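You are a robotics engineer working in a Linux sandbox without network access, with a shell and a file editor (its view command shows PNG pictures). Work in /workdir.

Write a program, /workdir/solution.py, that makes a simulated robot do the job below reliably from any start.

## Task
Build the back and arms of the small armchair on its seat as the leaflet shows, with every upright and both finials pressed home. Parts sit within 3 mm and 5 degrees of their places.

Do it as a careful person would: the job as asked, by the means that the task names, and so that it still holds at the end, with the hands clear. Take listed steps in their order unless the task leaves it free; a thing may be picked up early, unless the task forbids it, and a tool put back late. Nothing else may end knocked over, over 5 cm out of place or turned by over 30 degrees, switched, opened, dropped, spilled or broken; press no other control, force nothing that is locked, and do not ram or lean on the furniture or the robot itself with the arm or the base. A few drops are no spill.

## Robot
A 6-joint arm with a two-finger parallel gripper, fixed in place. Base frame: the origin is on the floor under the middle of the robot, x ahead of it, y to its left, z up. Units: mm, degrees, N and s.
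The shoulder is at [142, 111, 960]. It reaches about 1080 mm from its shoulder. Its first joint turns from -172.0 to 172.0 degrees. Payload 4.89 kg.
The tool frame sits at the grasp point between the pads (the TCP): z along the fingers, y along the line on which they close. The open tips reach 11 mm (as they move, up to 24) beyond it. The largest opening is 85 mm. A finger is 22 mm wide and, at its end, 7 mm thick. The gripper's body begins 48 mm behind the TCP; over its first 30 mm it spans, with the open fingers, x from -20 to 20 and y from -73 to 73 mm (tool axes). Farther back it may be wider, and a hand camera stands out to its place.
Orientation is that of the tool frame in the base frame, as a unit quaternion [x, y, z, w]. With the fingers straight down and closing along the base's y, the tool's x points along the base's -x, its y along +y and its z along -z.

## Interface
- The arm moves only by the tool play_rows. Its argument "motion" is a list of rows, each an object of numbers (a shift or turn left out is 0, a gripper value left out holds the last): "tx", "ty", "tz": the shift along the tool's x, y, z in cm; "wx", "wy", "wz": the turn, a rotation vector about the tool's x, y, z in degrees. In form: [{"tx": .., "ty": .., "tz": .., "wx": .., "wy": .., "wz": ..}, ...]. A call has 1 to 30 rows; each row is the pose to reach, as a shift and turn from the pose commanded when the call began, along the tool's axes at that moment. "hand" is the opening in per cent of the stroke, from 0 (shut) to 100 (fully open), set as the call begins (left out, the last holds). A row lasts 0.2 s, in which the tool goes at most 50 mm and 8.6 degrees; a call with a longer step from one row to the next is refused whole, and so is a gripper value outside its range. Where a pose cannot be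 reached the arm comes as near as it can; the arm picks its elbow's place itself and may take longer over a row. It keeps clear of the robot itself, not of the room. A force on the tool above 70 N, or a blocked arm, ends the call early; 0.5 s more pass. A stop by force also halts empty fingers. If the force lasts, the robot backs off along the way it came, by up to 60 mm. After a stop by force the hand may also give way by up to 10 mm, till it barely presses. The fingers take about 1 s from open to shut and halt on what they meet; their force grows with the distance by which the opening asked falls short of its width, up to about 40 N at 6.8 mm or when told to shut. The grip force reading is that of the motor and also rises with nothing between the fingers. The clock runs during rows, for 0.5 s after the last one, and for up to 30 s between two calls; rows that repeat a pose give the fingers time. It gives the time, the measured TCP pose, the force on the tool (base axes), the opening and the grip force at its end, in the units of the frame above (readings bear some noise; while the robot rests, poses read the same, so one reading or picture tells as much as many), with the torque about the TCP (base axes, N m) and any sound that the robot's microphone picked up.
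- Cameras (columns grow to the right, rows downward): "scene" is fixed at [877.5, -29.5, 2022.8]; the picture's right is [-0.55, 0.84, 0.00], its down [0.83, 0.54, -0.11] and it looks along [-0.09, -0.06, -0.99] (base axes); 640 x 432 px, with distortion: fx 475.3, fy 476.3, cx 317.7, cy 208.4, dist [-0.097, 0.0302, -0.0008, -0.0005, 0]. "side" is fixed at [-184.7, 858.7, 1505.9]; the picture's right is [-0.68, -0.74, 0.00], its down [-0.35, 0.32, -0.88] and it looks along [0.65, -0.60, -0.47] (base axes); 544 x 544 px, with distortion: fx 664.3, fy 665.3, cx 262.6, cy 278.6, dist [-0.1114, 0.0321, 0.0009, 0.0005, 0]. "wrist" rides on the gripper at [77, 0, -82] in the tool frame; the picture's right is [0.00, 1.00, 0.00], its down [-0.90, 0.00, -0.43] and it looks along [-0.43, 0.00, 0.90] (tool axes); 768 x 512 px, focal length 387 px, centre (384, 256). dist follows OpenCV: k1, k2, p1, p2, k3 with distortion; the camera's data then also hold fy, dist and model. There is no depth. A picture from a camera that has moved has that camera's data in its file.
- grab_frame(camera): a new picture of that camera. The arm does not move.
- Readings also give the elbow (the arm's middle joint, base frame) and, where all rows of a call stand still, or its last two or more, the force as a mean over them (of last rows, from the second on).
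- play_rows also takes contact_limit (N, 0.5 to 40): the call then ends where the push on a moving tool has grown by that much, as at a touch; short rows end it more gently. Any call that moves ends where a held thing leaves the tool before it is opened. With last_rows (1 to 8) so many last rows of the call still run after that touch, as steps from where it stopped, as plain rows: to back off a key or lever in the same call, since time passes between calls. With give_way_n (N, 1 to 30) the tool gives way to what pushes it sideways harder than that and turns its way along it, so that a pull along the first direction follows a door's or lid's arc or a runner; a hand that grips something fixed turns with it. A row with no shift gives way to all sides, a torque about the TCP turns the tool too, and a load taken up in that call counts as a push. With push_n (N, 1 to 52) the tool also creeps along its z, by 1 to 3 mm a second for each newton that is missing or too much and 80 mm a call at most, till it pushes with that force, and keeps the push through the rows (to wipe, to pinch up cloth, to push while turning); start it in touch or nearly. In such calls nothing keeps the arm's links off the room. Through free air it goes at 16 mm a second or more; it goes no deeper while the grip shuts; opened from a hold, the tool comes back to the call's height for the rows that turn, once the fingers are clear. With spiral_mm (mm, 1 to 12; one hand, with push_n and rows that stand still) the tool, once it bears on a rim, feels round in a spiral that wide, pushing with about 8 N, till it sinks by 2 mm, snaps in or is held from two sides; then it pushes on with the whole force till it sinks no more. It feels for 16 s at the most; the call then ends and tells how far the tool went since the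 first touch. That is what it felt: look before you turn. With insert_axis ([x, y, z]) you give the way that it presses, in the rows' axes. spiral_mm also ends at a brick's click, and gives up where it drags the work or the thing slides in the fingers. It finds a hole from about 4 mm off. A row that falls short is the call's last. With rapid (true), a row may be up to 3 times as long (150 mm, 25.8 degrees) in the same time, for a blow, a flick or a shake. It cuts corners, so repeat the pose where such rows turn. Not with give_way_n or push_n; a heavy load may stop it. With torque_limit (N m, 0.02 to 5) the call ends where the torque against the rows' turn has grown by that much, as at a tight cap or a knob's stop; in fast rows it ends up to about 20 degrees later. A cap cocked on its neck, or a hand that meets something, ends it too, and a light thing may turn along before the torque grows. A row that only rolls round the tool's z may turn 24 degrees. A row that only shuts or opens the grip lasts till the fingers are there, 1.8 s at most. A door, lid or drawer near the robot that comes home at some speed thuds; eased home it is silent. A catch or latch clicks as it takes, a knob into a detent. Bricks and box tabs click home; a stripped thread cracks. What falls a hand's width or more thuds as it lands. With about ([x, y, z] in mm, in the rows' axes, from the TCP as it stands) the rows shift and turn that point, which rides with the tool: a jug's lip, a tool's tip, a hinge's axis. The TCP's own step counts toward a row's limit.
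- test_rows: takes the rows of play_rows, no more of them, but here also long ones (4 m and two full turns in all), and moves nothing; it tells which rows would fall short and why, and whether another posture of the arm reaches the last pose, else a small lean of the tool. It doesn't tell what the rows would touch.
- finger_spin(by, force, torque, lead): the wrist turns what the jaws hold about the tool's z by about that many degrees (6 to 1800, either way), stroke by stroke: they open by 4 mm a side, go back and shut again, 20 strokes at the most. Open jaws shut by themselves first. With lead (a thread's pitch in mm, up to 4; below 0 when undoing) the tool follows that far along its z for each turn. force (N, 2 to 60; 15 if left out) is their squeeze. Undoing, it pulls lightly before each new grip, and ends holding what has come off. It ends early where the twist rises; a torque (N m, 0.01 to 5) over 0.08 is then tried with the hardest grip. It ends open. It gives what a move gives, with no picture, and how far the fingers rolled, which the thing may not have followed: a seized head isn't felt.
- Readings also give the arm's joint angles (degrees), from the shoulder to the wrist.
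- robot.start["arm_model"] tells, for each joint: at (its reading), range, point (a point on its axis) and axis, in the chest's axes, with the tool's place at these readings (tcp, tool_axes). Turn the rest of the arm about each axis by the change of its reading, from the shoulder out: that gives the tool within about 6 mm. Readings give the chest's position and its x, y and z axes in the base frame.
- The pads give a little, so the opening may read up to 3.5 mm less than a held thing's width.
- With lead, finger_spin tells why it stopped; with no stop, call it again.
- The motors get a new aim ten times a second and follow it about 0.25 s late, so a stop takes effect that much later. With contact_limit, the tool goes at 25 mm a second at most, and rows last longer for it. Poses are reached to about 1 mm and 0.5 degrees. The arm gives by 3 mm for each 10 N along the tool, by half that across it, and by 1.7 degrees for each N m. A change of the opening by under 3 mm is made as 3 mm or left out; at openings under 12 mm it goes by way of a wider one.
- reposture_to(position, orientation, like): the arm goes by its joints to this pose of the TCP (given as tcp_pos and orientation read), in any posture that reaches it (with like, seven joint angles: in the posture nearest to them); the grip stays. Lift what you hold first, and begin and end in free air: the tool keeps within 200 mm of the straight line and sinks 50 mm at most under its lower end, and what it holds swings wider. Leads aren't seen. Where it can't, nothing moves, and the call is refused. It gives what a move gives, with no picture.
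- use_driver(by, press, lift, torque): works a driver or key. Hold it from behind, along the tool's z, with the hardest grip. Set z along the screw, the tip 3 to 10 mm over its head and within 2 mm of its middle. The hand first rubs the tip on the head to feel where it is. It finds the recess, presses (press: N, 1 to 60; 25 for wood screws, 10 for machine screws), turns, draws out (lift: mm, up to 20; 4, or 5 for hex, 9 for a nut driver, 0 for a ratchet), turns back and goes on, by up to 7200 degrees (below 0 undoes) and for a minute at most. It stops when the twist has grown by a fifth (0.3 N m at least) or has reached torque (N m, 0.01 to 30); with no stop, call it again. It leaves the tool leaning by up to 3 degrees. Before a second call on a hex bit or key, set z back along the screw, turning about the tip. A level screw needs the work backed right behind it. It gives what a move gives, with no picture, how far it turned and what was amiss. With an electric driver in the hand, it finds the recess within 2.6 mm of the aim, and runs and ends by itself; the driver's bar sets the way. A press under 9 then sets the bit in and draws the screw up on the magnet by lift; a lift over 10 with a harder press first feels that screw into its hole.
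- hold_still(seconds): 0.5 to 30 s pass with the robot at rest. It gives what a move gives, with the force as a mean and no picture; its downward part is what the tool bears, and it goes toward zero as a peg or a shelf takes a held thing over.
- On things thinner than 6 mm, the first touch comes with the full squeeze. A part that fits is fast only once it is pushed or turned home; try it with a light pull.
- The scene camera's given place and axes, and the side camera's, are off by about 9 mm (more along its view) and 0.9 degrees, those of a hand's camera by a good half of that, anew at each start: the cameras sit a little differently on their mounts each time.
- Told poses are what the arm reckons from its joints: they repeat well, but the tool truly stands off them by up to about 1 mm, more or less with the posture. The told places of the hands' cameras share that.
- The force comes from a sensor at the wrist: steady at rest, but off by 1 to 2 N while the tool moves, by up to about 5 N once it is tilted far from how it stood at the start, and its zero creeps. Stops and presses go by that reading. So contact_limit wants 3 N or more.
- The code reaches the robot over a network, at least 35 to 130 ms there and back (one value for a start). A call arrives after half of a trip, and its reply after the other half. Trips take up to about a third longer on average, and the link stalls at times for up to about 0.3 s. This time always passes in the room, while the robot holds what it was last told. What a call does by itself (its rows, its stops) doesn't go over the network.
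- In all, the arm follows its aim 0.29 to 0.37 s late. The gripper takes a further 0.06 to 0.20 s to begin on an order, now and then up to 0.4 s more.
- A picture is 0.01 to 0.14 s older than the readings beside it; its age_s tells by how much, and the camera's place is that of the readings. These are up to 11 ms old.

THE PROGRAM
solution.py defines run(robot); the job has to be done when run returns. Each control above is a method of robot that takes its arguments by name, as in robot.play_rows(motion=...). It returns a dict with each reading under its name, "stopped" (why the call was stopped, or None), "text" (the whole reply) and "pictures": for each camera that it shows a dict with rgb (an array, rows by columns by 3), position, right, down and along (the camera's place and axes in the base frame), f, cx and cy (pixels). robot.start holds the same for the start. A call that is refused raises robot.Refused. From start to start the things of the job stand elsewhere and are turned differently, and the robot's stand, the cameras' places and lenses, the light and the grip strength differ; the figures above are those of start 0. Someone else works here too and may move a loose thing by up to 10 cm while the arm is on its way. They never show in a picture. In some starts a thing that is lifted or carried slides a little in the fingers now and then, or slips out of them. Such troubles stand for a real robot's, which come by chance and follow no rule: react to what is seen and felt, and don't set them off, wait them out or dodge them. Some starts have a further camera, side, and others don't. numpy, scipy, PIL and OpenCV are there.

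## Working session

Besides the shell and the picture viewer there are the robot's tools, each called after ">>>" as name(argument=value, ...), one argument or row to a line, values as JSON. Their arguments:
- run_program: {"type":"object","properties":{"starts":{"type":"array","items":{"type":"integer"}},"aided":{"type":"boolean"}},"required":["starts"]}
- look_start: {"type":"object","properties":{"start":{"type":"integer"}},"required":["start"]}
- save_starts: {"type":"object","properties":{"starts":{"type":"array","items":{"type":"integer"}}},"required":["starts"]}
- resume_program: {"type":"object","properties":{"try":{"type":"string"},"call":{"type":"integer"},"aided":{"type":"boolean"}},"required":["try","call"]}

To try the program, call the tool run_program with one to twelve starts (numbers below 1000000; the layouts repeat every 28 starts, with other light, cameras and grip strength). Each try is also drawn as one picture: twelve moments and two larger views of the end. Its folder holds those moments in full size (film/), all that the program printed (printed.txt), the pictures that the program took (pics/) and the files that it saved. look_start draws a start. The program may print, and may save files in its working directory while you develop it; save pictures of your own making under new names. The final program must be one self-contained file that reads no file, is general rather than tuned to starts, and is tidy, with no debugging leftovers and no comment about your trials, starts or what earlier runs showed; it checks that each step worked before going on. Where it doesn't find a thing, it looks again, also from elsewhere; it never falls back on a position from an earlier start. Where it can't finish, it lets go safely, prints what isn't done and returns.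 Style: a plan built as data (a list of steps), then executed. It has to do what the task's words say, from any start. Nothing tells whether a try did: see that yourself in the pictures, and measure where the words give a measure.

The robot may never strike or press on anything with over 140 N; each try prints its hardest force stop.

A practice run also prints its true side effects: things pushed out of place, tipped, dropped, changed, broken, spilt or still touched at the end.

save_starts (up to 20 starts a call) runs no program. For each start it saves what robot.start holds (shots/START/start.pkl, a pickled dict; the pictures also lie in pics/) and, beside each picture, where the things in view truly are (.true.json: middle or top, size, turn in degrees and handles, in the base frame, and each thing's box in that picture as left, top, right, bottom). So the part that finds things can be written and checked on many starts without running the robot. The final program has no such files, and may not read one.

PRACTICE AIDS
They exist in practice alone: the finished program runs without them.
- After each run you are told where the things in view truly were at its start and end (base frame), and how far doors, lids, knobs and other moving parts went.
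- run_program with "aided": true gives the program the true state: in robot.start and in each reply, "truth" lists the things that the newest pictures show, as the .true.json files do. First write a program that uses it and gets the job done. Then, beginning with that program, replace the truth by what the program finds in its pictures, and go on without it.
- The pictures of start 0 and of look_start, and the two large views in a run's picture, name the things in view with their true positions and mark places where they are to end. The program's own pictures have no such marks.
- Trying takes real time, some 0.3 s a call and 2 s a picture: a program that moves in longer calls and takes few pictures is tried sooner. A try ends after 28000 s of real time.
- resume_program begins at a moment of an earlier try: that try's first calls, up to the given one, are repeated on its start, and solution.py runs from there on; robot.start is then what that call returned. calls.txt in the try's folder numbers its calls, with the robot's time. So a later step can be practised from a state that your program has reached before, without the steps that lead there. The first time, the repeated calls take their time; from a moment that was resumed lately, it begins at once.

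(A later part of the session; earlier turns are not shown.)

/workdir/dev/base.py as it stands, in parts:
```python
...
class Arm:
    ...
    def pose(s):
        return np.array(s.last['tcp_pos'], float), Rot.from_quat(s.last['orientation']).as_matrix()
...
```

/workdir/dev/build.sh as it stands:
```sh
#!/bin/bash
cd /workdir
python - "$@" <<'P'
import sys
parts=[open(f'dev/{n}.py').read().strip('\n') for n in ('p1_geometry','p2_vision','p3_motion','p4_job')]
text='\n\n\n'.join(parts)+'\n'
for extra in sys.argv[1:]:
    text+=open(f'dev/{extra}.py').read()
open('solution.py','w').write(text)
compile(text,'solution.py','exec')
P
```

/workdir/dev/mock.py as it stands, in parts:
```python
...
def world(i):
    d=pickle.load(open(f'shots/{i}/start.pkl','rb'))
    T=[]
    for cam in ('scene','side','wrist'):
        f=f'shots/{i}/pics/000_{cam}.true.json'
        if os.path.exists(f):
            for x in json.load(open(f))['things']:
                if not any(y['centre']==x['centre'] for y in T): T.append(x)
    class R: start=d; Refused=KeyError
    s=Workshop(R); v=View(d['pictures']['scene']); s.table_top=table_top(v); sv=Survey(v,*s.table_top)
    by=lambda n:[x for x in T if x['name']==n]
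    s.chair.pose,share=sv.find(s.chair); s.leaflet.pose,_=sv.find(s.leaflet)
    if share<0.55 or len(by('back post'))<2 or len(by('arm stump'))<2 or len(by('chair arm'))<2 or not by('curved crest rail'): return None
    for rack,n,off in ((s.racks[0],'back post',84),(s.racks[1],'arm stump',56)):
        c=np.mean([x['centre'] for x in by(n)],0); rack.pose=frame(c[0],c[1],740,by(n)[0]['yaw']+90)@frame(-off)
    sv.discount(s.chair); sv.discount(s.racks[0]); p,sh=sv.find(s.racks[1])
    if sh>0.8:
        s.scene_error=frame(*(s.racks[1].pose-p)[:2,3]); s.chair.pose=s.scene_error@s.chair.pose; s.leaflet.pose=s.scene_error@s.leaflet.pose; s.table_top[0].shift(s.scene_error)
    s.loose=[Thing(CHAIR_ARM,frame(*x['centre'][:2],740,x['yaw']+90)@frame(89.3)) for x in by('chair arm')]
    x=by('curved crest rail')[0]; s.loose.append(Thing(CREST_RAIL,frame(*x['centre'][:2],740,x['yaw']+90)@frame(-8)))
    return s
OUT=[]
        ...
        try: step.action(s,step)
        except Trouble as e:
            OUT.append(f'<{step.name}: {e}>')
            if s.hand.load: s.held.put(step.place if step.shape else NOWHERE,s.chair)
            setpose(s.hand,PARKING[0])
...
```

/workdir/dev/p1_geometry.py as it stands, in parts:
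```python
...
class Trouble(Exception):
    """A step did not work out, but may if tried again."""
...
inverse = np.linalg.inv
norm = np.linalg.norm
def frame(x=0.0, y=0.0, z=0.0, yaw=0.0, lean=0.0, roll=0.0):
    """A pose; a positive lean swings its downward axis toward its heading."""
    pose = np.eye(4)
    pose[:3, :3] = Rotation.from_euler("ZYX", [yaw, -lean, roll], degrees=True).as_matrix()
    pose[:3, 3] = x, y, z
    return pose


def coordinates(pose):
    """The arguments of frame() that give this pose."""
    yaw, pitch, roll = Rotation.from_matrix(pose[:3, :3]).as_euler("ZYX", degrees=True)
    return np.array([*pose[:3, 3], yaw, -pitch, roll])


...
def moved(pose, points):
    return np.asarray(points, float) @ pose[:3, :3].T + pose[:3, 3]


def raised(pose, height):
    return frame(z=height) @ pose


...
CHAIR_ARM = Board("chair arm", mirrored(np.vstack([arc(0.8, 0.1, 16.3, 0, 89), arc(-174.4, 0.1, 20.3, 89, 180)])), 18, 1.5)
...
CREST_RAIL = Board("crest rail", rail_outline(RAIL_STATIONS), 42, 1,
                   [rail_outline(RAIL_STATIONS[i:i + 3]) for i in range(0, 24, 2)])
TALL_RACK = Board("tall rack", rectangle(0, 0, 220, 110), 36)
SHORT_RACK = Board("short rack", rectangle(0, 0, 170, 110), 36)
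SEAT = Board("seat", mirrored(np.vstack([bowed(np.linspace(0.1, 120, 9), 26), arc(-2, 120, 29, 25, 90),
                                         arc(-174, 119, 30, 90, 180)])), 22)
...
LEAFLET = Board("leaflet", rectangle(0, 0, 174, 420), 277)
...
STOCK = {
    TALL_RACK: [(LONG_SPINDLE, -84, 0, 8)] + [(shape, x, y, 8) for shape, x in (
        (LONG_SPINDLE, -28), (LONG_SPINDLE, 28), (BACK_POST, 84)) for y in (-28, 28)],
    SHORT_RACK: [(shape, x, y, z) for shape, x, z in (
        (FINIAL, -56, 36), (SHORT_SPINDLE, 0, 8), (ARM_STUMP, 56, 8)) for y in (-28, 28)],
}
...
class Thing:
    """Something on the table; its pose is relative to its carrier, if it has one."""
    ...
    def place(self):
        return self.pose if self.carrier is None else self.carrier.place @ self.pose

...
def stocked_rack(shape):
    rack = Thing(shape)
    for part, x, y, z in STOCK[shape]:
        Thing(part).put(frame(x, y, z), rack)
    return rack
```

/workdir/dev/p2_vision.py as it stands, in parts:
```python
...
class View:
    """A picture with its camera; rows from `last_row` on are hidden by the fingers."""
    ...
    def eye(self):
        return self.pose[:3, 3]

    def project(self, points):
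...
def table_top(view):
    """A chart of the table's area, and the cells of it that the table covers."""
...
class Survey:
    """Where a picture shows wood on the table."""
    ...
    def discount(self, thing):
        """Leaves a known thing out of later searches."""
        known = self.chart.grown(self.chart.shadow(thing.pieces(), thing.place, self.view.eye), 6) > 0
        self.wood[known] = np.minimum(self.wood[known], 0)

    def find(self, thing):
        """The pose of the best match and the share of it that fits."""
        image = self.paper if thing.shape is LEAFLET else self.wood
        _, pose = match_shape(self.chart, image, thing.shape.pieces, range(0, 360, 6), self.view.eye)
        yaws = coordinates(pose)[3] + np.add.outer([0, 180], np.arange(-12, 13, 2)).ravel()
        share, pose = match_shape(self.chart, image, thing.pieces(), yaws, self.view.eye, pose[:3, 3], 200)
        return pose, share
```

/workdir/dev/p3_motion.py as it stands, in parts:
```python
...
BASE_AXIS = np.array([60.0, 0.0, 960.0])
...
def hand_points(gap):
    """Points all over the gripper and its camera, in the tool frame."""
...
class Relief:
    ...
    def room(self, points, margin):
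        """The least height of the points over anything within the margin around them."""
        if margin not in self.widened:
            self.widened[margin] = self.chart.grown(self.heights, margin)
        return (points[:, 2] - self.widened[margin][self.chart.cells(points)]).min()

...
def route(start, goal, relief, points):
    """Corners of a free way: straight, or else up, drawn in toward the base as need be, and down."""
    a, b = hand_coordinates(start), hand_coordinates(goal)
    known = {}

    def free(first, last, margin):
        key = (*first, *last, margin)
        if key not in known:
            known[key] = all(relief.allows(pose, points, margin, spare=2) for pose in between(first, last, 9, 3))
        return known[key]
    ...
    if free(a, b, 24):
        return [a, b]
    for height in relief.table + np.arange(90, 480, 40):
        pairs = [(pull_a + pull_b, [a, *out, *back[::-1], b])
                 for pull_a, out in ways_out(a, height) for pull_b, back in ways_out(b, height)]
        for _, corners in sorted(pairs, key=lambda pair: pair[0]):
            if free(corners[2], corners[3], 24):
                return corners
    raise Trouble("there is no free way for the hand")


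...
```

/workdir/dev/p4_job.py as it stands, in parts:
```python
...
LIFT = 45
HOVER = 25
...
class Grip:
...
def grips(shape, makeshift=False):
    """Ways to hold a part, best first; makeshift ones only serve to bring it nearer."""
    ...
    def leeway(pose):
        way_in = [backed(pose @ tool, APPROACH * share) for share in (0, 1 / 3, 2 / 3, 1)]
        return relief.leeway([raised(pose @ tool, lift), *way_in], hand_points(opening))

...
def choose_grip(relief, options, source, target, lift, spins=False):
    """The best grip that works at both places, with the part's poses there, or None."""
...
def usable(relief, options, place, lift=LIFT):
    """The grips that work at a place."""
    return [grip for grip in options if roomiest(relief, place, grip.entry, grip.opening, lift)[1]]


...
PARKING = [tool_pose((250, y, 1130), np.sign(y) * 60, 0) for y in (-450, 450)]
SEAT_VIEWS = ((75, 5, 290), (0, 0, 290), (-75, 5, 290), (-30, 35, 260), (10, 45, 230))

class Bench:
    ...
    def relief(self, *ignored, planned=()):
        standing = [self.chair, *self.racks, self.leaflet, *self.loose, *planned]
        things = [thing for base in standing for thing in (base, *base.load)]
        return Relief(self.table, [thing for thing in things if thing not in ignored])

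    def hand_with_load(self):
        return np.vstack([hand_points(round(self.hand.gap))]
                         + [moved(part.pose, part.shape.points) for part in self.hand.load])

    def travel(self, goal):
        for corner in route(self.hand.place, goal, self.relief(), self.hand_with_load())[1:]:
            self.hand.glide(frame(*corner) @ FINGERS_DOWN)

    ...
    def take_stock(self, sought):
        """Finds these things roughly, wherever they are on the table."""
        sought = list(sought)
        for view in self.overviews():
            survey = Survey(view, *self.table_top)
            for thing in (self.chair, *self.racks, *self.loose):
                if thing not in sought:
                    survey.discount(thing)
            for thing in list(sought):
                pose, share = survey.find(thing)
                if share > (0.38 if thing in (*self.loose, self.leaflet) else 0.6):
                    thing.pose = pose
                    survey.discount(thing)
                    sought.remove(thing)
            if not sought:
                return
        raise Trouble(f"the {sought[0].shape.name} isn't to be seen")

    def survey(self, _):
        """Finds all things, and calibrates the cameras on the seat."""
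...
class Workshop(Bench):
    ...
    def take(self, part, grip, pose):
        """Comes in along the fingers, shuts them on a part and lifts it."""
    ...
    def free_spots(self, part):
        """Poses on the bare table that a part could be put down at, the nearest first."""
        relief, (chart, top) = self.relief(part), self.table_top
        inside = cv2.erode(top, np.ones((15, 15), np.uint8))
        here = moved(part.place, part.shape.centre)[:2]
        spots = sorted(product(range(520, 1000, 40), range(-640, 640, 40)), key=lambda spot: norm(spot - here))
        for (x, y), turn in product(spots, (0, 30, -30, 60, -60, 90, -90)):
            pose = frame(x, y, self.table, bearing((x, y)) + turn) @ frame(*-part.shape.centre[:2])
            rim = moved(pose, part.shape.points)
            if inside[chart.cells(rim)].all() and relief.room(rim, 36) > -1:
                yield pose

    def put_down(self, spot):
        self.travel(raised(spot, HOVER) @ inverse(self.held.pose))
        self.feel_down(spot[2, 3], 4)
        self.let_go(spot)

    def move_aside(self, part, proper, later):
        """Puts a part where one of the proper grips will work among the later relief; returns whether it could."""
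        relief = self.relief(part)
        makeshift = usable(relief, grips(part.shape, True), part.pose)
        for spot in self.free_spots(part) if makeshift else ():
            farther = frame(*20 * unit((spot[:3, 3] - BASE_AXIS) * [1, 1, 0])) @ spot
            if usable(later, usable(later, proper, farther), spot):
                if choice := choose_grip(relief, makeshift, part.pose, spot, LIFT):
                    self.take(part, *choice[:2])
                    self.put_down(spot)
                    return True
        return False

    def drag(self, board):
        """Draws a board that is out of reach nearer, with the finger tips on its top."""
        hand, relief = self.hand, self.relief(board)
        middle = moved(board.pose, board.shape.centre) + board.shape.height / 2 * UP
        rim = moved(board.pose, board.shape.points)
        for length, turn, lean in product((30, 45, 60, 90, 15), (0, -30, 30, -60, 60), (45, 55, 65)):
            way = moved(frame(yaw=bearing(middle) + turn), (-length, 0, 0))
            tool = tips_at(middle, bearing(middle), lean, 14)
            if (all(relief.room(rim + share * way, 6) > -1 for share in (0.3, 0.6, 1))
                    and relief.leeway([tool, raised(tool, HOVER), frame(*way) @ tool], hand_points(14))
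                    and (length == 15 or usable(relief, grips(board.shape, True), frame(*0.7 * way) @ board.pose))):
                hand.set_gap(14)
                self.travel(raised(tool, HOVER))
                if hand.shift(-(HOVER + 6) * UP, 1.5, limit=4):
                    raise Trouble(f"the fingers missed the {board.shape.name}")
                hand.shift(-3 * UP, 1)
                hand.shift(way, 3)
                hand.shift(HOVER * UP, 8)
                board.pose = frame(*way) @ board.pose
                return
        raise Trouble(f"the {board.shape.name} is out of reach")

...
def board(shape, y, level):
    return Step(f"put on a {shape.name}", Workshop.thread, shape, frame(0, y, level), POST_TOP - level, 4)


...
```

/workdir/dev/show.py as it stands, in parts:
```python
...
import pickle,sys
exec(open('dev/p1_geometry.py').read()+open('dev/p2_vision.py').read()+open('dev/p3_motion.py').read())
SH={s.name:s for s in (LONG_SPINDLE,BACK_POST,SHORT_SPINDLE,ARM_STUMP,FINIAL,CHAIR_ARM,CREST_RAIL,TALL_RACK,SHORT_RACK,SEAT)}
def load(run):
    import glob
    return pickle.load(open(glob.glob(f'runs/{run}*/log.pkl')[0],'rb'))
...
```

```bash
cd /workdir; python - <<'P'
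s=open('dev/p1_geometry.py').read()
s=s.replace('''    pose = np.eye(4)
    pose[:3, :3] = Rotation.from_euler("ZYX", [yaw, -lean, roll], degrees=True).as_matrix()
    pose[:3, 3] = x, y, z
    return pose
''','''    pose = np.eye(4)
    if yaw or lean or roll:
        pose[:3, :3] = Rotation.from_euler("ZYX", [yaw, -lean, roll], degrees=True).as_matrix()
    pose[:3, 3] = x, y, z
    return pose
''')
open('dev/p1_geometry.py','w').write(s)
s=open('dev/mock.py').read()
s=s.replace("        except Trouble as e:\n","        except Trouble as e:\n            import traceback; print(i,[f.name for f in traceback.extract_tb(e.__traceback__)],e,OUT,s.hand.place[:3,3])\n")
open('dev/mock.py','w').write(s)
P
(python dev/mock.py 4 > /tmp/m1.txt 2>&1 &  python dev/mock.py 11 > /tmp/m2.txt 2>&1; wait); cat /tmp/m1.txt /tmp/m2.txt | grep -v "^ "; python - <<'P'
import cv2,numpy as np
ims=[cv2.imread(f'/workdir/shots/{i}/pics/000_scene.png') for i in (4,11,16,22)]
cv2.imwrite('/workdir/pics/show.png',np.vstack([np.hstack(ims[:2]),np.hstack(ims[2:])]))
P
```

```text
4 ['<module>', 'lay_ready', 'move_aside', 'put', 'put_down', 'travel', 'route'] there is no free way for the hand ['12(17,90,-45,8)->[960. 360.]'] [967.  49. 821.]
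Traceback (most recent call last):
ValueError: min() iterable argument is empty
11 ['<module>', 'thread', 'fetch'] there is no room to take the chair arm ['12/12', '12/6', '12/6', '12/6', '12/6', '12/9', '12/12', '12/12', '12/12', '12/12', '12/12', '12(-120,0,10,0)/12', 'DRAG15', 'DRAG15', 'DRAG15', 'DRAG15', 'DRAG15'] [ 811. -624.  798.]
11 [ 899. -150.] 12/12 12/6 12/6 12/6 12/6 12/9 12/12 12/12 12/12 12/12 12/12 12(-120,0,10,0)/12 DRAG15 DRAG15 DRAG15 DRAG15 DRAG15 <put on a chair arm: there is no room to take the chair arm> 12(30,96,-0,8)->[920. 280.] 12(25,-87,30,0)/12 12(30)/9 12(30)/9 t=41/19
```

View /workdir/pics/show.png

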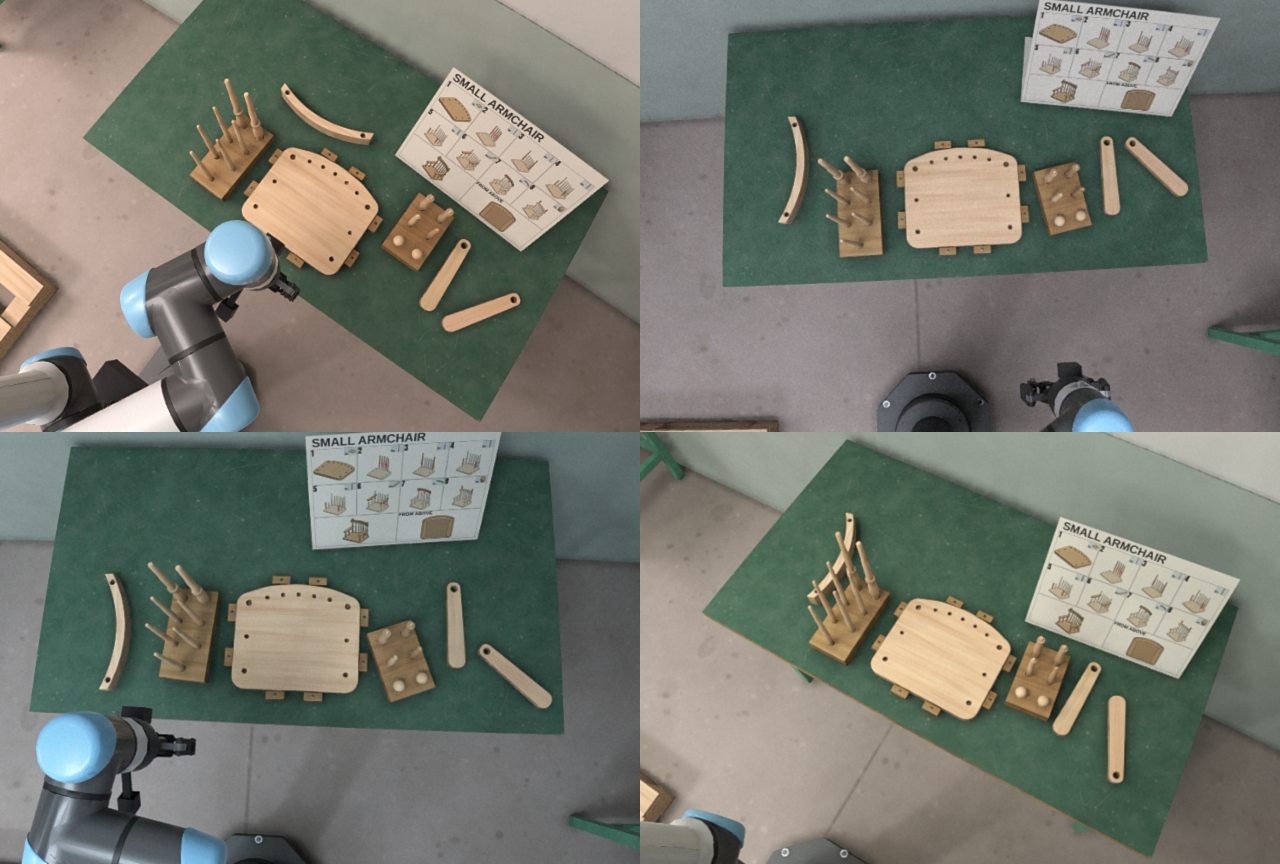

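```bash
cd /workdir; python - <<'P'
s=open('dev/p3_motion.py').read()
s=s.replace('''    """Corners of a free way: straight, or else up, drawn in toward the base as need be, and down."""''','''    """Corners of a free way, or None: straight, or else up, drawn in toward the base as need be, and down."""''')
s=s.replace('''    raise Trouble("there is no free way for the hand")
''','''    return None
''')
open('dev/p3_motion.py','w').write(s)
s=open('dev/p4_job.py').read()
s=s.replace('''        for corner in route(self.hand.place, goal, self.relief(), self.hand_with_load())[1:]:
''','''        corners = route(self.hand.place, goal, self.relief(), self.hand_with_load())
        if corners is None:
            raise Trouble("there is no free way for the hand")
        for corner in corners[1:]:
''')
s=s.replace('''        spots = sorted(product(range(520, 1000, 40), range(-640, 640, 40)), key=lambda spot: norm(spot - here))
''','''        spots = sorted(product(range(520, 1000, 40), range(-640, 640, 40)),
                       key=lambda spot: norm(spot - here) + 2 * max(norm(spot - BASE_AXIS[:2]), 750))
''')
s=s.replace('''            if usable(later, usable(later, proper, farther), spot):
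                if choice := choose_grip(relief, makeshift, part.pose, spot, LIFT):
                    self.take(part, *choice[:2])
                    self.put_down(spot)
                    return True
        return False
''','''            if usable(later, usable(later, proper, farther), spot) and (
                    choice := choose_grip(relief, makeshift, part.pose, spot, LIFT)):
                grip = choice[0]
                points = np.vstack([hand_points(grip.opening), moved(inverse(grip.pose), part.shape.points)])
                if route(raised(part.pose, LIFT) @ grip.entry, raised(spot, HOVER) @ grip.pose, relief, points):
                    self.take(part, grip, part.pose)
                    self.put_down(spot)
                    return True
        return False
''')
s=s.replace('''product((30, 45, 60, 90, 15), (0, -30, 30, -60, 60), (45, 55, 65)):''','''product((55, 25), (0, -30, 30, -60, 60), (45, 55, 65)):''')
s=s.replace('''            if (all(relief.room(rim + share * way, 6) > -1 for share in (0.3, 0.6, 1))
                    and relief.leeway([tool, raised(tool, HOVER), frame(*way) @ tool], hand_points(14))
                    and (length == 15 or usable(relief, grips(board.shape, True), frame(*0.7 * way) @ board.pose))):
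''','''            if (all(relief.room(rim + share * way, 15 * share) > -1 for share in (0.3, 0.6, 1))
                    and relief.leeway([tool, raised(tool, HOVER), frame(*way) @ tool], hand_points(14))):
''')
open('dev/p4_job.py','w').write(s)
P
(python dev/mock.py 4 0 6 7 > /tmp/m1.txt 2>&1 &  python dev/mock.py 11 16 22 26 > /tmp/m2.txt 2>&1; wait); cat /tmp/m1.txt /tmp/m2.txt | grep -v "^ "
```

```text
4 [848. -52.] 12(10,-90,30,-8)->[720. 400.] 12/12 12/9 12/6 12/9 12/6 12/12 12/12 12/12 12/12 12/12 12/12 12(-125,0,-0,0)/12 12(-125,0,-0,0)/12 12(0,-90,-0,0)/9 12(30)/12 12(30)/12 t=19/11
0 [899. -45.] 12/12 12/9 12/6 12/6 12/6 12/9 12/12 12/12 12/12 12/12 12/12 12(-125,0,-0,0)/12 DRAG55 DRAG55 12(-125,0,-0,0)/12 12(0,-90,-0,0)->[760. 440.] 12(54,-81,30,0)/12 12(30)/9 12(30)/9 t=50/35
6 [ 796. -103.] 12(-46,180,15,0)->[ 600. -520.] 12/12 12/9 12/6 12/6 12/12 12/12 12/12 12/12 12/12 12/12 12/12 12(-125,0,-0,0)/12 12(-125,0,-0,0)/12 12(0,-90,-0,0)/9 12(30)/12 12(30)/12 t=14/3
7 [896. -47.] 12/12 12/9 12/6 12/9 12/6 12/12 12/12 12/12 12/12 12/12 12/12 12(-125,0,-0,0)/12 12(-125,0,-0,0)/12 12(-60,-102,-0,0)->[760. 360.] 12(40,-84,30,0)/9 12(30)/12 12(30)/12 t=20/11
11 [ 899. -150.] 12/12 12/6 12/6 12/6 12/6 12/9 12/12 12/12 12/12 12/12 12/12 12(-120,0,10,0)/12 DRAG55 DRAG55 DRAG55 12(-125,0,-0,0)/12 12(0,90,-0,0)->[800. 280.] 12(25,-87,30,0)/12 12(30)/9 12(30)/9 t=32/19
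16 [ 898. -150.] 12(1,90,15,-16)->[800. 360.] 12/12 12/9 12/6 12/6 12/6 12/9 12/12 12/12 12/12 12/12 12/12 DRAG55 12(-96,0,-15,0)->[760. 240.] 12(-125,0,-0,0)/12 12(-120,0,10,0)/12 12(25,-87,30,0)/12 12(30)/9 12(30)/9 t=22/9
22 [ 897. -100.] 12(-86,0,-30,0)->[ 680. -440.] 12/12 12/9 12/6 12/9 12/6 12/12 12/12 12/12 12/12 12/12 12/12 12(-125,0,-0,0)/12 3(-105,0,10,0)/12 12(1,90,15,0)->[800. 320.] 12(25,-87,30,0)/12 12(30)/12 12(30)/12 t=24/14
26 [850. -99.] 12(-96,180,15,0)->[ 640. -560.] 12/12 12/9 12/3 12/9 12/6 12/12 12/12 12/12 12/12 12/12 12/12 12(-125,0,-0,0)/12 12(-125,0,-0,0)/12 12(0,-90,-0,0)/9 12(30)/9 12(30)/9 t=14/3
```

```bash
cd /workdir; cat > dev/t_survey.py <<'P'
import pickle,json,time,sys
exec(open('dev/p1_geometry.py').read()+'\n'+open('dev/p2_vision.py').read())
np.set_printoptions(suppress=True,linewidth=200)
tiles=[]
for i in map(int,sys.argv[1:]):
    d=pickle.load(open(f'shots/{i}/start.pkl','rb')); v=View(d['pictures']['scene'])
    t0=time.time(); chart,top=table_top(v); s=Survey(v,chart,top); img=np.array(d['pictures']['scene']['rgb']).copy(); out=[]
    def draw(pieces,pose,c):
        for p in pieces:
            cv2.polylines(img,[cv2.convexHull(v.project(moved(pose,p)).astype(np.int32))],True,c,1)
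    for shape in (SEAT,TALL_RACK,SHORT_RACK,LEAFLET,CHAIR_ARM,CHAIR_ARM,CREST_RAIL):
        t=stocked_rack(shape) if shape in STOCK else Thing(shape)
        t.pose,share=s.find(t); s.discount(t); draw(shape.pieces,t.pose,(0,0,255) if shape is LEAFLET else (255,0,0)); out.append(f'{coordinates(t.pose)[3]:.0f}/{share:.2f}')
    cv2.polylines(img,[cv2.convexHull(v.project(chart.points[top>0]).astype(np.int32))],True,(255,255,0),1)
    print(i,*out,round(time.time()-t0,1))
    cv2.putText(img,str(i),(5,25),0,0.9,(255,255,0),2)
    tiles.append(cv2.resize(img,(400,270),interpolation=cv2.INTER_AREA))
while len(tiles)%4: tiles.append(tiles[0]*0)
cv2.imwrite('pics/survey.png',np.vstack([np.hstack(tiles[k:k+4]) for k in range(0,len(tiles),4)])[...,::-1])
P
python dev/t_survey.py $(seq 0 27); dev/build.sh tail
```

```text
0 0/0.86 6/0.91 -6/0.98 -2/0.28 2/0.90 62/0.97 -116/0.47 3.2
1 0/0.98 -8/0.86 14/0.92 -4/0.29 -82/0.88 -2/0.84 76/0.77 3.3
2 2/0.98 -8/0.85 2/0.98 4/0.34 0/0.93 -12/0.95 104/0.64 3.7
3 -128/0.04 12/0.86 -86/0.44 -24/0.48 20/0.88 -38/0.63 62/0.37 3.4
4 0/0.96 -2/0.84 -2/0.94 -4/0.38 -36/0.90 0/0.90 -178/0.85 3.6
5 0/0.98 -4/0.83 -0/0.98 16/0.73 -4/0.94 -2/0.93 -80/0.58 3.7
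6 0/0.60 -174/0.59 -38/0.58 8/0.33 132/0.93 -6/0.95 84/0.77 3.9
7 0/0.98 -0/0.72 -4/0.95 0/0.13 6/0.93 2/0.89 -84/0.61 3.7
8 0/0.99 6/0.89 2/0.96 -4/0.35 178/0.88 14/0.89 80/0.77 3.1
9 0/0.97 4/0.82 2/0.93 2/0.34 0/0.90 -16/0.91 138/0.16 3.8
10 -2/0.97 4/0.89 -2/0.92 -6/0.27 0/0.88 28/0.90 -72/0.86 3.4
11 0/0.98 -0/0.91 10/0.95 -10/0.16 44/0.92 0/0.88 -96/0.81 3.4
12 0/0.98 -0/0.88 2/0.97 8/0.33 0/0.94 -16/0.94 -102/0.82 3.4
13 0/0.97 4/0.89 8/0.89 -10/0.27 20/0.90 -2/0.82 -80/0.70 3.3
14 0/0.59 -34/0.89 6/0.94 8/0.35 6/0.90 0/0.87 -90/0.76 3.2
15 -2/0.95 2/0.81 176/0.90 -6/0.35 4/0.86 -16/0.84 92/0.74 3.3
16 0/0.98 -4/0.90 20/0.95 6/0.28 50/0.93 2/0.87 -86/0.82 3.1
17 0/0.98 2/0.91 2/0.90 -10/0.34 4/0.89 0/0.79 136/0.84 3.1
18 168/0.01 4/0.60 -0/0.16 -52/0.67 8/0.92 2/0.91 -114/0.82 2.8
19 0/0.98 2/0.89 -6/0.92 6/0.31 0/0.88 -2/0.87 -80/0.76 3.8
20 -156/-0.00 -168/0.56 32/0.35 102/0.61 76/0.89 -2/0.95 118/0.82 3.9
21 0/0.81 -172/0.61 0/0.82 4/0.36 178/0.93 2/0.95 -58/0.81 4.0
22 0/0.98 2/0.84 6/0.95 6/0.30 -158/0.95 -4/0.95 -76/0.44 3.9
23 0/0.98 -2/0.83 2/0.97 0/0.57 4/0.90 -158/0.92 76/0.60 3.9
24 -2/0.98 -4/0.84 6/0.96 0/0.42 -164/0.93 12/0.90 -104/0.67 3.5
25 -2/0.60 -0/0.81 -0/0.97 -10/0.42 70/0.93 4/0.91 76/0.62 3.2
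26 0/0.98 -2/0.84 -2/0.94 -4/0.28 128/0.94 0/0.88 -116/0.80 3.4
27 0/0.97 12/0.94 -4/0.96 -4/0.34 14/0.92 -8/0.90 -96/0.82 3.2
```

View /workdir/pics/survey.png

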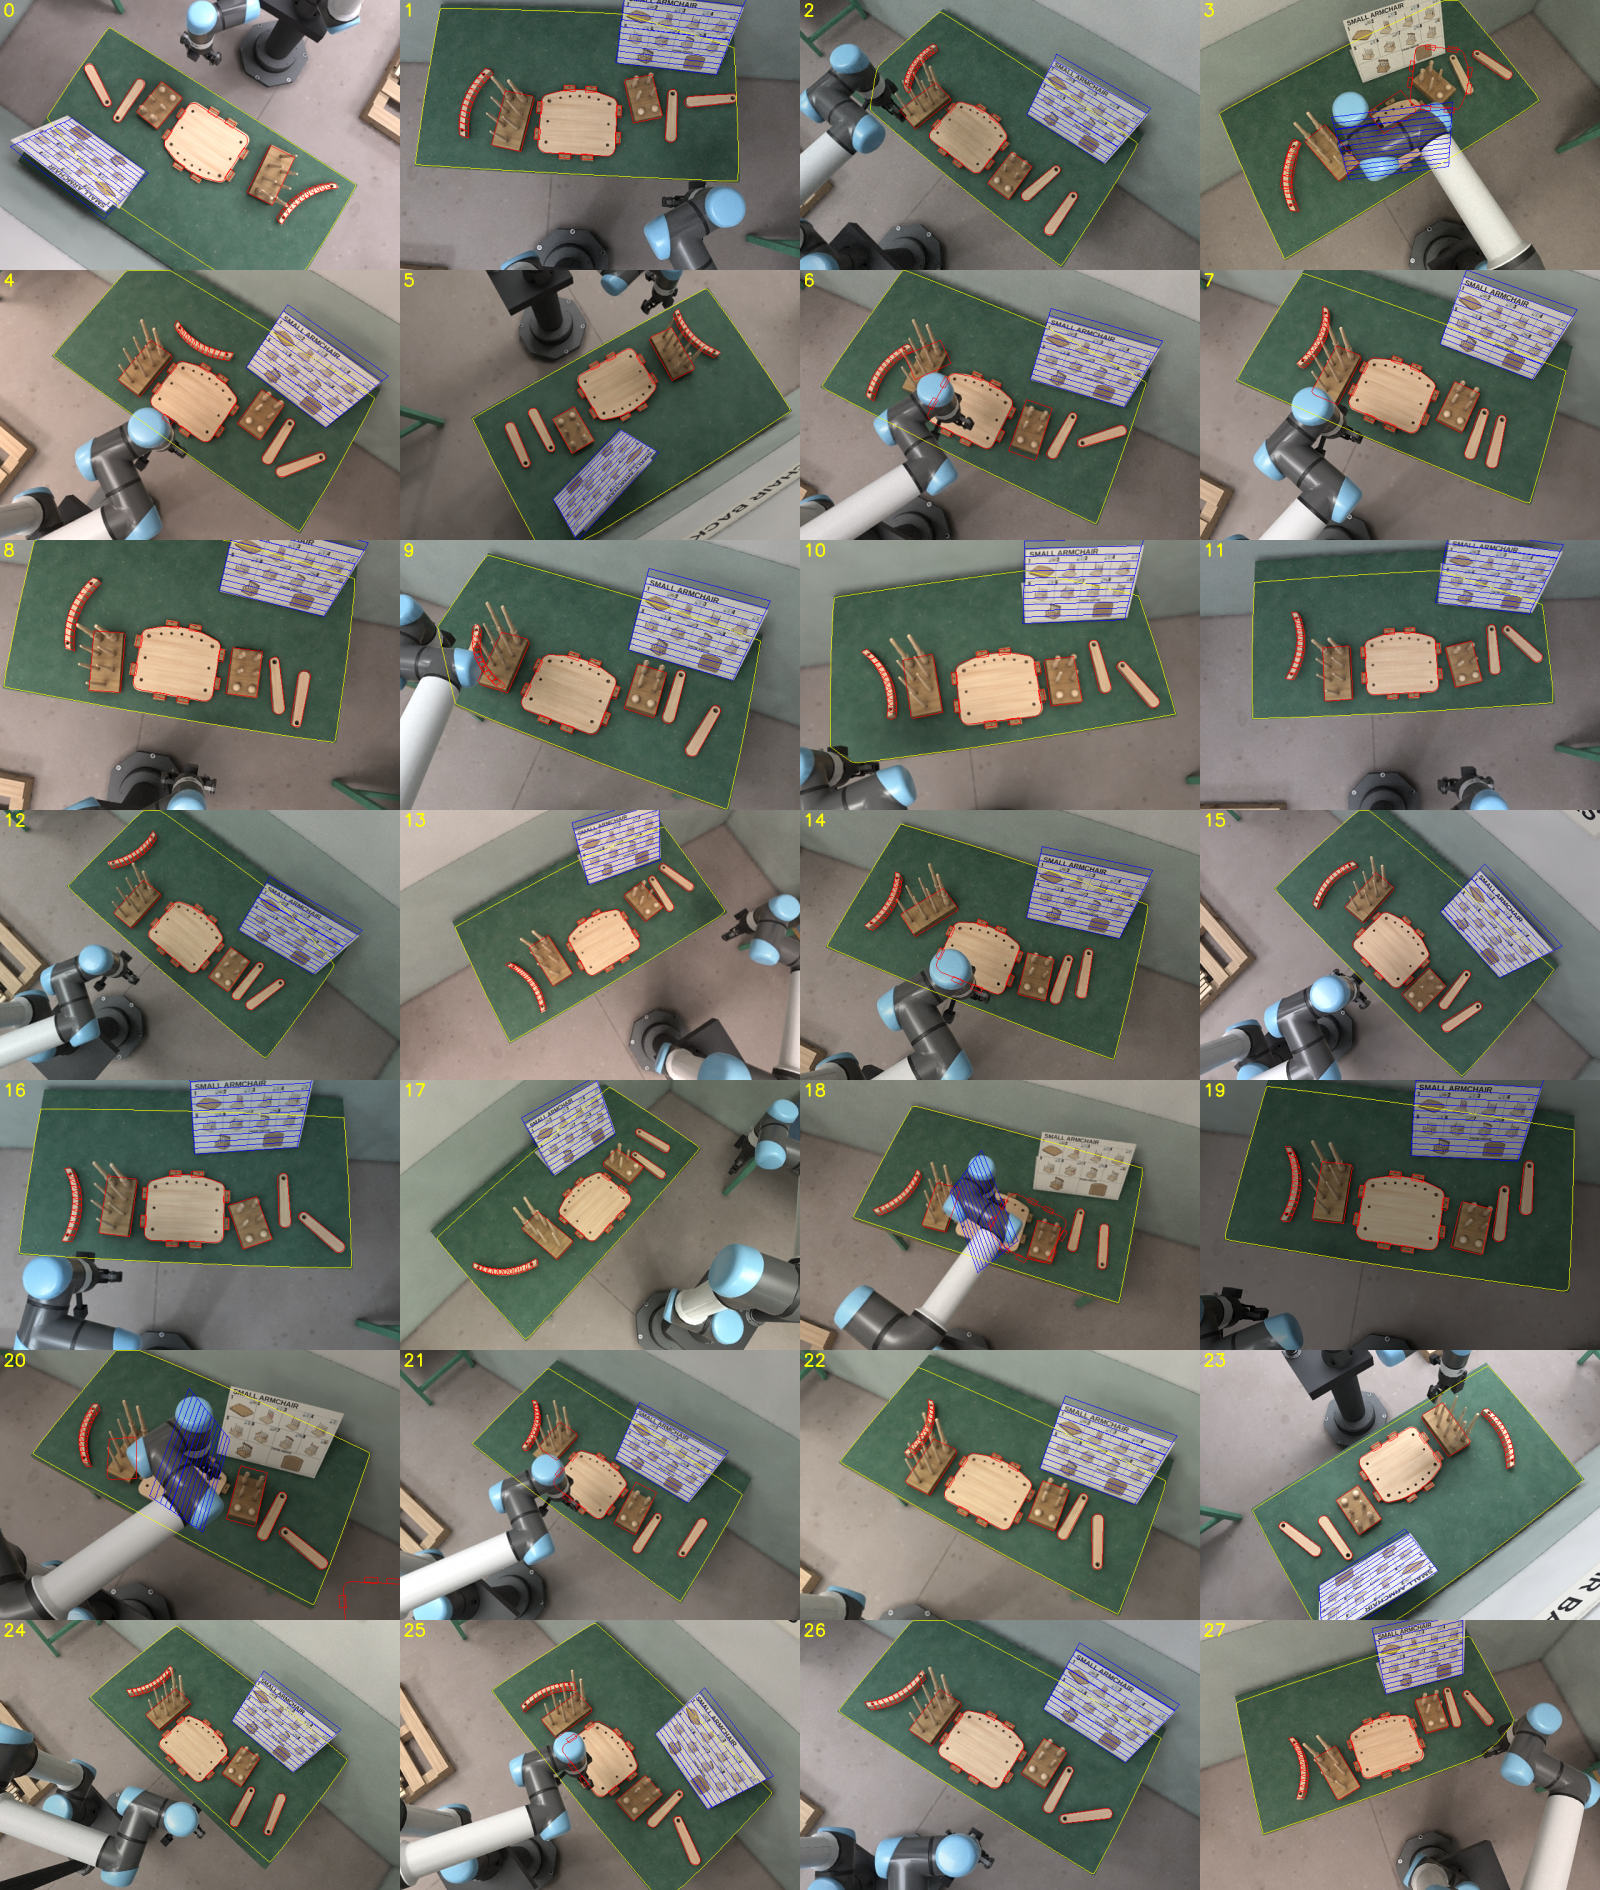

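```bash
cd /workdir; python - <<'P'
s=open('dev/p4_job.py').read()
s=s.replace("if share > (0.38 if thing in (*self.loose, self.leaflet) else 0.6):","if share > LEAST_SHARE.get(thing.shape, 0.6):")
s=s.replace("SEAT_VIEWS = (","LEAST_SHARE = {CREST_RAIL: 0.38, LEAFLET: 0.08}\nSEAT_VIEWS = (")
open('dev/p4_job.py','w').write(s)
P
dev/build.sh tail
```

```text
(no output)
```

>>> run_program(
  starts=[0,3,4,6,7,8,9,10,11,15,16,22],
  aided=true,
)

```text
start 0: the program ran to its end; ended at 1249 s after 499 calls; force stops 0; side effects: armchair crest is still touched; picture: runs/014_start0/film.png
truly, at the start (base frame, mm): chair arm middle [840.0, -426.0, 749.0], turned -90.0 degrees; chair arm middle [857.0, -582.0, 749.0], turned -28.0 degrees; curved crest rail middle [788.0, 427.0, 761.0], turned 154.0 degrees; back post middle [856.0, 288.0, 883.0], turned -83.0 degrees; back post middle [863.0, 232.0, 883.0], turned -83.0 degrees; long spindle middle [801.0, 281.0, 863.0], turned -83.0 degrees; long spindle middle [807.0, 225.0, 863.0], turned -83.0 degrees; long spindle middle [745.0, 275.0, 863.0], turned -83.0 degrees; long spindle middle [751.0, 219.0, 863.0], turned -83.0 degrees; long spindle middle [693.0, 240.0, 863.0], turned -83.0 degrees; arm stump middle [846.0, -279.0, 814.0], turned -96.0 degrees; arm stump middle [840.0, -335.0, 814.0], turned -96.0 degrees; short spindle middle [790.0, -274.0, 814.0], turned -96.0 degrees; short spindle middle [784.0, -330.0, 814.0], turned -96.0 degrees; ball finial middle [734.0, -268.0, 791.0], turned -96.0 degrees; ball finial middle [729.0, -324.0, 791.0], turned -96.0 degrees
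truly, at the end (base frame, mm): chair arm middle [810.0, -171.0, 876.0], turned -90.0 degrees; chair arm middle [810.0, 70.0, 876.0], turned -90.0 degrees; curved crest rail middle [906.0, -60.0, 1038.0], turned -91.0 degrees; back post middle [898.0, 69.0, 882.0], turned -136.0 degrees; back post middle [899.0, -172.0, 882.0], turned -104.0 degrees; long spindle middle [914.0, 26.0, 861.0], turned -107.0 degrees; long spindle middle [914.0, -126.0, 861.0], turned -47.0 degrees; long spindle middle [921.0, -12.0, 861.0], turned -111.0 degrees; long spindle middle [921.0, -88.0, 861.0], turned -37.0 degrees; long spindle middle [924.0, -50.0, 861.0], turned -107.0 degrees; arm stump middle [732.0, -170.0, 812.0], turned -90.0 degrees; arm stump middle [732.0, 70.0, 813.0], turned -67.0 degrees; short spindle middle [816.0, -171.0, 812.0], turned -87.0 degrees; short spindle middle [815.0, 70.0, 812.0], turned -66.0 degrees; ball finial middle [734.0, -268.0, 791.0], turned -96.0 degrees; ball finial middle [729.0, -324.0, 791.0], turned -96.0 degrees
1.4  -21.9 1054.6] F [-1.9 -3.   5.6] gap 20.6 40.0 stopped in row 5: touch  
[499] TROUBLE the hand was stopped in row 5: the force on the tool changed by as much as was asked; the commanded pose now lies on the row's line, as far along as the tool got in glide<settle<bring<enter
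Stopped, as holding. Not done: put on a crest rail, press on a finial, press on a finial.
                                                                                                                                                                                                                                                                                                                                                                                                                                                                                                                                                                                                                                                                                                                                                                                                                                                                                                                                                                                                                                                                                                                                                                                                                                                                                                                                                                                                                                                                                                                                                                                                                                                                                                                                                                                                                                                                                                                                                                                                                                                                                                                                                                                    .
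calls 499 real 978 cpu 71

start 3: the program ran to its end; ended at 1564 s after 575 calls; force stops 0; side effects: armchair crest is still touched; picture: runs/014_start3/film.png
truly, at the start (base frame, mm): chair arm middle [762.0, -448.0, 749.0], turned -101.0 degrees; chair arm middle [726.0, -608.0, 749.0], turned -71.0 degrees; curved crest rail middle [739.0, 421.0, 761.0], turned -29.0 degrees; back post middle [814.0, 276.0, 883.0], turned -79.0 degrees; back post middle [825.0, 221.0, 883.0], turned -79.0 degrees; long spindle middle [759.0, 265.0, 863.0], turned -79.0 degrees; long spindle middle [770.0, 210.0, 863.0], turned -79.0 degrees; long spindle middle [704.0, 254.0, 863.0], turned -79.0 degrees; long spindle middle [715.0, 199.0, 863.0], turned -79.0 degrees; long spindle middle [655.0, 216.0, 863.0], turned -79.0 degrees; arm stump middle [820.0, -261.0, 814.0], turned -76.0 degrees; arm stump middle [834.0, -316.0, 814.0], turned -76.0 degrees; short spindle middle [766.0, -275.0, 814.0], turned -76.0 degrees; short spindle middle [779.0, -329.0, 814.0], turned -76.0 degrees; ball finial middle [712.0, -288.0, 791.0], turned -76.0 degrees; ball finial middle [725.0, -342.0, 791.0], turned -76.0 degrees
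truly, at the end (base frame, mm): chair arm middle [656.0, -169.0, 876.0], turned -90.0 degrees; chair arm middle [656.0, 71.0, 876.0], turned -90.0 degrees; curved crest rail middle [749.0, -47.0, 1047.0], turned -90.0 degrees; back post middle [745.0, 72.0, 882.0], turned -106.0 degrees; back post middle [745.0, -168.0, 882.0], turned -46.0 degrees; long spindle middle [763.0, 27.0, 861.0], turned -166.0 degrees; long spindle middle [763.0, -125.0, 861.0], turned -30.0 degrees; long spindle middle [772.0, -12.0, 861.0], turned -98.0 degrees; long spindle middle [770.0, -87.0, 861.0], turned -29.0 degrees; long spindle middle [772.0, -52.0, 861.0], turned -86.0 degrees; arm stump middle [581.0, -170.0, 812.0], turned -95.0 degrees; arm stump middle [581.0, 70.0, 812.0], turned -52.0 degrees; short spindle middle [664.0, -169.0, 812.0], turned -56.0 degrees; short spindle middle [664.0, 70.0, 812.0], turned -21.0 degrees; ball finial middle [712.0, -288.0, 791.0], turned -76.0 degrees; ball finial middle [725.0, -342.0, 791.0], turned -76.0 degrees
.6]
moment: [-0.11, 0.02, 0.01]
finger_gap: 20.8
finger_force: 35.4
joint angles: [-15.5, 29.6, 0.0, 71
[575]    shift<enter<thread  [ 767.2  -48.  1060.6] F [ 1.  -0.3 -1.8] gap 20.8 34.3   
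[575] TROUBLE the crest rail doesn't go into its place in enter<thread<carry_out<_carry2
Stopped, as holding. Not done: put on a crest rail, press on a finial, press on a finial.
                                                                                                                                                                                                                                                                                                                                                                                                                                                                                                                                                                                                                                                                                                                                                                                                                                                                                                                                                                                                                                                                                                                                                                                                                                                                                                                                                                                                                                                                                                                                                                                                                                                                                                                                                                                                                                                                                                                                                                                                                                                                                                                                                                                    .
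calls 575 real 1322 cpu 36

start 4: the program ran to its end; ended at 616 s after 231 calls; force stops 0; side effects: armchair spindle1 is still touched; picture: runs/014_start4/film.png
truly, at the start (base frame, mm): chair arm middle [819.0, -433.0, 749.0], turned -90.0 degrees; chair arm middle [791.0, -559.0, 749.0], turned -126.0 degrees; curved crest rail middle [986.0, 67.0, 761.0], turned 93.0 degrees; back post middle [841.0, 229.0, 883.0], turned -92.0 degrees; back post middle [839.0, 173.0, 883.0], turned -92.0 degrees; long spindle middle [785.0, 230.0, 863.0], turned -92.0 degrees; long spindle middle [783.0, 174.0, 863.0], turned -92.0 degrees; long spindle middle [729.0, 232.0, 863.0], turned -92.0 degrees; long spindle middle [727.0, 176.0, 863.0], turned -92.0 degrees; long spindle middle [672.0, 206.0, 863.0], turned -92.0 degrees; arm stump middle [924.0, -286.0, 814.0], turned -92.0 degrees; arm stump middle [923.0, -342.0, 814.0], turned -92.0 degrees; short spindle middle [868.0, -285.0, 814.0], turned -92.0 degrees; short spindle middle [867.0, -341.0, 814.0], turned -92.0 degrees; ball finial middle [812.0, -283.0, 791.0], turned -92.0 degrees; ball finial middle [811.0, -339.0, 791.0], turned -92.0 degrees
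truly, at the end (base frame, mm): chair arm middle [819.0, -433.0, 749.0], turned -90.0 degrees; chair arm middle [791.0, -559.0, 749.0], turned -126.0 degrees; curved crest rail middle [803.0, 320.0, 761.0], turned -4.0 degrees; back post middle [841.0, 229.0, 883.0], turned -92.0 degrees; back post middle [839.0, 173.0, 883.0], turned -92.0 degrees; long spindle middle [826.0, 25.0, 857.0], turned -102.0 degrees; long spindle middle [864.0, -127.0, 861.0], turned -40.0 degrees; long spindle middle [871.0, -9.0, 861.0], turned -107.0 degrees; long spindle middle [871.0, -87.0, 861.0], turned -33.0 degrees; long spindle middle [873.0, -49.0, 861.0], turned -114.0 degrees; arm stump middle [924.0, -286.0, 814.0], turned -92.0 degrees; arm stump middle [923.0, -342.0, 814.0], turned -92.0 degrees; short spindle middle [868.0, -285.0, 814.0], turned -92.0 degrees; short spindle middle [867.0, -341.0, 814.0], turned -92.0 degrees; ball finial middle [812.0, -283.0, 791.0], turned -92.0 degrees; ball finial middle [811.0, -339.0, 791.0], turned -92.0 degrees
 0.5  0. ] share 0.35 yaw 2.0 true-fit [  7.3 -36.2 -33.1] yaw -107.0 tilt 1
Stopped, as holding. Not done: press in a long spindle, press in a back post, press in a back post, press in a short spindle, press in a short spindle, press in a arm stump, press in a arm stump, put on a chair arm, put on a chair arm, put on a crest rail, press on a finial, press on a finial.
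                                                                                                                                                                                                                                                                                                                                                                                                                                                                                                                                                                                                                                                                                                                                                                                                                                                                                                                                                                                                                                                                                                                                                                                                                                                                                                                                                                                                                                                                                                                                                                                                                                                                                                                                                                                                                                                                                                                                                                                                                                                                                                                                                                                    .
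calls 231 real 381 cpu 32

start 6: the program ran to its end; ended at 872 s after 328 calls; force stops 0; side effects: armchair post2 is still touched; picture: runs/014_start6/film.png
truly, at the start (base frame, mm): chair arm middle [777.0, -490.0, 749.0], turned -96.0 degrees; chair arm middle [841.0, -641.0, 749.0], turned 42.0 degrees; curved crest rail middle [705.0, 303.0, 761.0], turned -6.0 degrees; back post middle [858.0, 185.0, 883.0], turned -86.0 degrees; back post middle [862.0, 129.0, 883.0], turned -86.0 degrees; long spindle middle [803.0, 181.0, 863.0], turned -86.0 degrees; long spindle middle [807.0, 125.0, 863.0], turned -86.0 degrees; long spindle middle [747.0, 177.0, 863.0], turned -86.0 degrees; long spindle middle [751.0, 121.0, 863.0], turned -86.0 degrees; long spindle middle [693.0, 145.0, 863.0], turned -86.0 degrees; arm stump middle [789.0, -330.0, 814.0], turned -84.0 degrees; arm stump middle [795.0, -385.0, 814.0], turned -84.0 degrees; short spindle middle [733.0, -336.0, 814.0], turned -84.0 degrees; short spindle middle [739.0, -391.0, 814.0], turned -84.0 degrees; ball finial middle [678.0, -342.0, 791.0], turned -84.0 degrees; ball finial middle [684.0, -397.0, 791.0], turned -84.0 degrees
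truly, at the end (base frame, mm): chair arm middle [777.0, -490.0, 749.0], turned -96.0 degrees; chair arm middle [601.0, -520.0, 749.0], turned -164.0 degrees; curved crest rail middle [705.0, 303.0, 761.0], turned -6.0 degrees; back post middle [858.0, 185.0, 883.0], turned -86.0 degrees; back post middle [808.0, -210.0, 914.0], turned -64.0 degrees; long spindle middle [816.0, -24.0, 861.0], turned -170.0 degrees; long spindle middle [815.0, -176.0, 861.0], turned -94.0 degrees; long spindle middle [823.0, -62.0, 861.0], turned -111.0 degrees; long spindle middle [823.0, -138.0, 861.0], turned -42.0 degrees; long spindle middle [825.0, -99.0, 862.0], turned -105.0 degrees; arm stump middle [789.0, -330.0, 814.0], turned -84.0 degrees; arm stump middle [795.0, -385.0, 814.0], turned -84.0 degrees; short spindle middle [733.0, -336.0, 814.0], turned -84.0 degrees; short spindle middle [739.0, -391.0, 814.0], turned -84.0 degrees; ball finial middle [678.0, -342.0, 791.0], turned -84.0 degrees; ball finial middle [684.0, -397.0, 791.0], turned -84.0 degrees
3.2 32.0   
[328] TROUBLE the back post doesn't go into its place in enter<press_in<carry_out<_carry2
Stopped, as holding. Not done: press in a back post, press in a back post, press in a short spindle, press in a short spindle, press in a arm stump, press in a arm stump, put on a chair arm, put on a chair arm, put on a crest rail, press on a finial, press on a finial.
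                                                                                                                                                                                                                                                                                                                                                                                                                                                                                                                                                                                                                                                                                                                                                                                                                                                                                                                                                                                                                                                                                                                                                                                                                                                                                                                                                                                                                                                                                                                                                                                                                                                                                                                                                                                                                                                                                                                                                                                                                                                                                                                                                                                    .
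calls 328 real 538 cpu 30

start 7: the program ran to its end; ended at 1342 s after 522 calls; force stops 0; side effects: armchair crest is still touched; picture: runs/014_start7/film.png
truly, at the start (base frame, mm): chair arm middle [791.0, -418.0, 749.0], turned -90.0 degrees; chair arm middle [791.0, -499.0, 749.0], turned -86.0 degrees; curved crest rail middle [916.0, 348.0, 761.0], turned -176.0 degrees; back post middle [885.0, 219.0, 883.0], turned -92.0 degrees; back post middle [883.0, 163.0, 883.0], turned -92.0 degrees; long spindle middle [829.0, 222.0, 863.0], turned -92.0 degrees; long spindle middle [827.0, 166.0, 863.0], turned -92.0 degrees; long spindle middle [773.0, 224.0, 863.0], turned -92.0 degrees; long spindle middle [771.0, 168.0, 863.0], turned -92.0 degrees; long spindle middle [716.0, 198.0, 863.0], turned -92.0 degrees; arm stump middle [918.0, -288.0, 814.0], turned -95.0 degrees; arm stump middle [913.0, -344.0, 814.0], turned -95.0 degrees; short spindle middle [862.0, -283.0, 814.0], turned -95.0 degrees; short spindle middle [858.0, -339.0, 814.0], turned -95.0 degrees; ball finial middle [807.0, -279.0, 791.0], turned -95.0 degrees; ball finial middle [802.0, -335.0, 791.0], turned -95.0 degrees
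truly, at the end (base frame, mm): chair arm middle [810.0, -170.0, 876.0], turned -91.0 degrees; chair arm middle [810.0, 70.0, 876.0], turned -90.0 degrees; curved crest rail middle [905.0, -58.0, 1038.0], turned -91.0 degrees; back post middle [899.0, 70.0, 882.0], turned -138.0 degrees; back post middle [899.0, -171.0, 882.0], turned -61.0 degrees; long spindle middle [914.0, 27.0, 861.0], turned -98.0 degrees; long spindle middle [914.0, -125.0, 861.0], turned -48.0 degrees; long spindle middle [922.0, -11.0, 861.0], turned -120.0 degrees; long spindle middle [922.0, -87.0, 861.0], turned -46.0 degrees; long spindle middle [924.0, -49.0, 861.0], turned -102.0 degrees; arm stump middle [733.0, -169.0, 812.0], turned -91.0 degrees; arm stump middle [733.0, 71.0, 812.0], turned -66.0 degrees; short spindle middle [816.0, -170.0, 812.0], turned -87.0 degrees; short spindle middle [816.0, 70.0, 812.0], turned -56.0 degrees; ball finial middle [807.0, -279.0, 791.0], turned -95.0 degrees; ball finial middle [802.0, -335.0, 791.0], turned -95.0 degrees
920.8  -17.2 1055.5] F [1.2 0.5 4.1] gap 20.8 43.4 stopped in row 5: touch  
[522] TROUBLE the hand was stopped in row 5: the force on the tool changed by as much as was asked; the commanded pose now lies on the row's line, as far along as the tool got in glide<settle<bring<enter
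Stopped, as holding. Not done: put on a crest rail, press on a finial, press on a finial.
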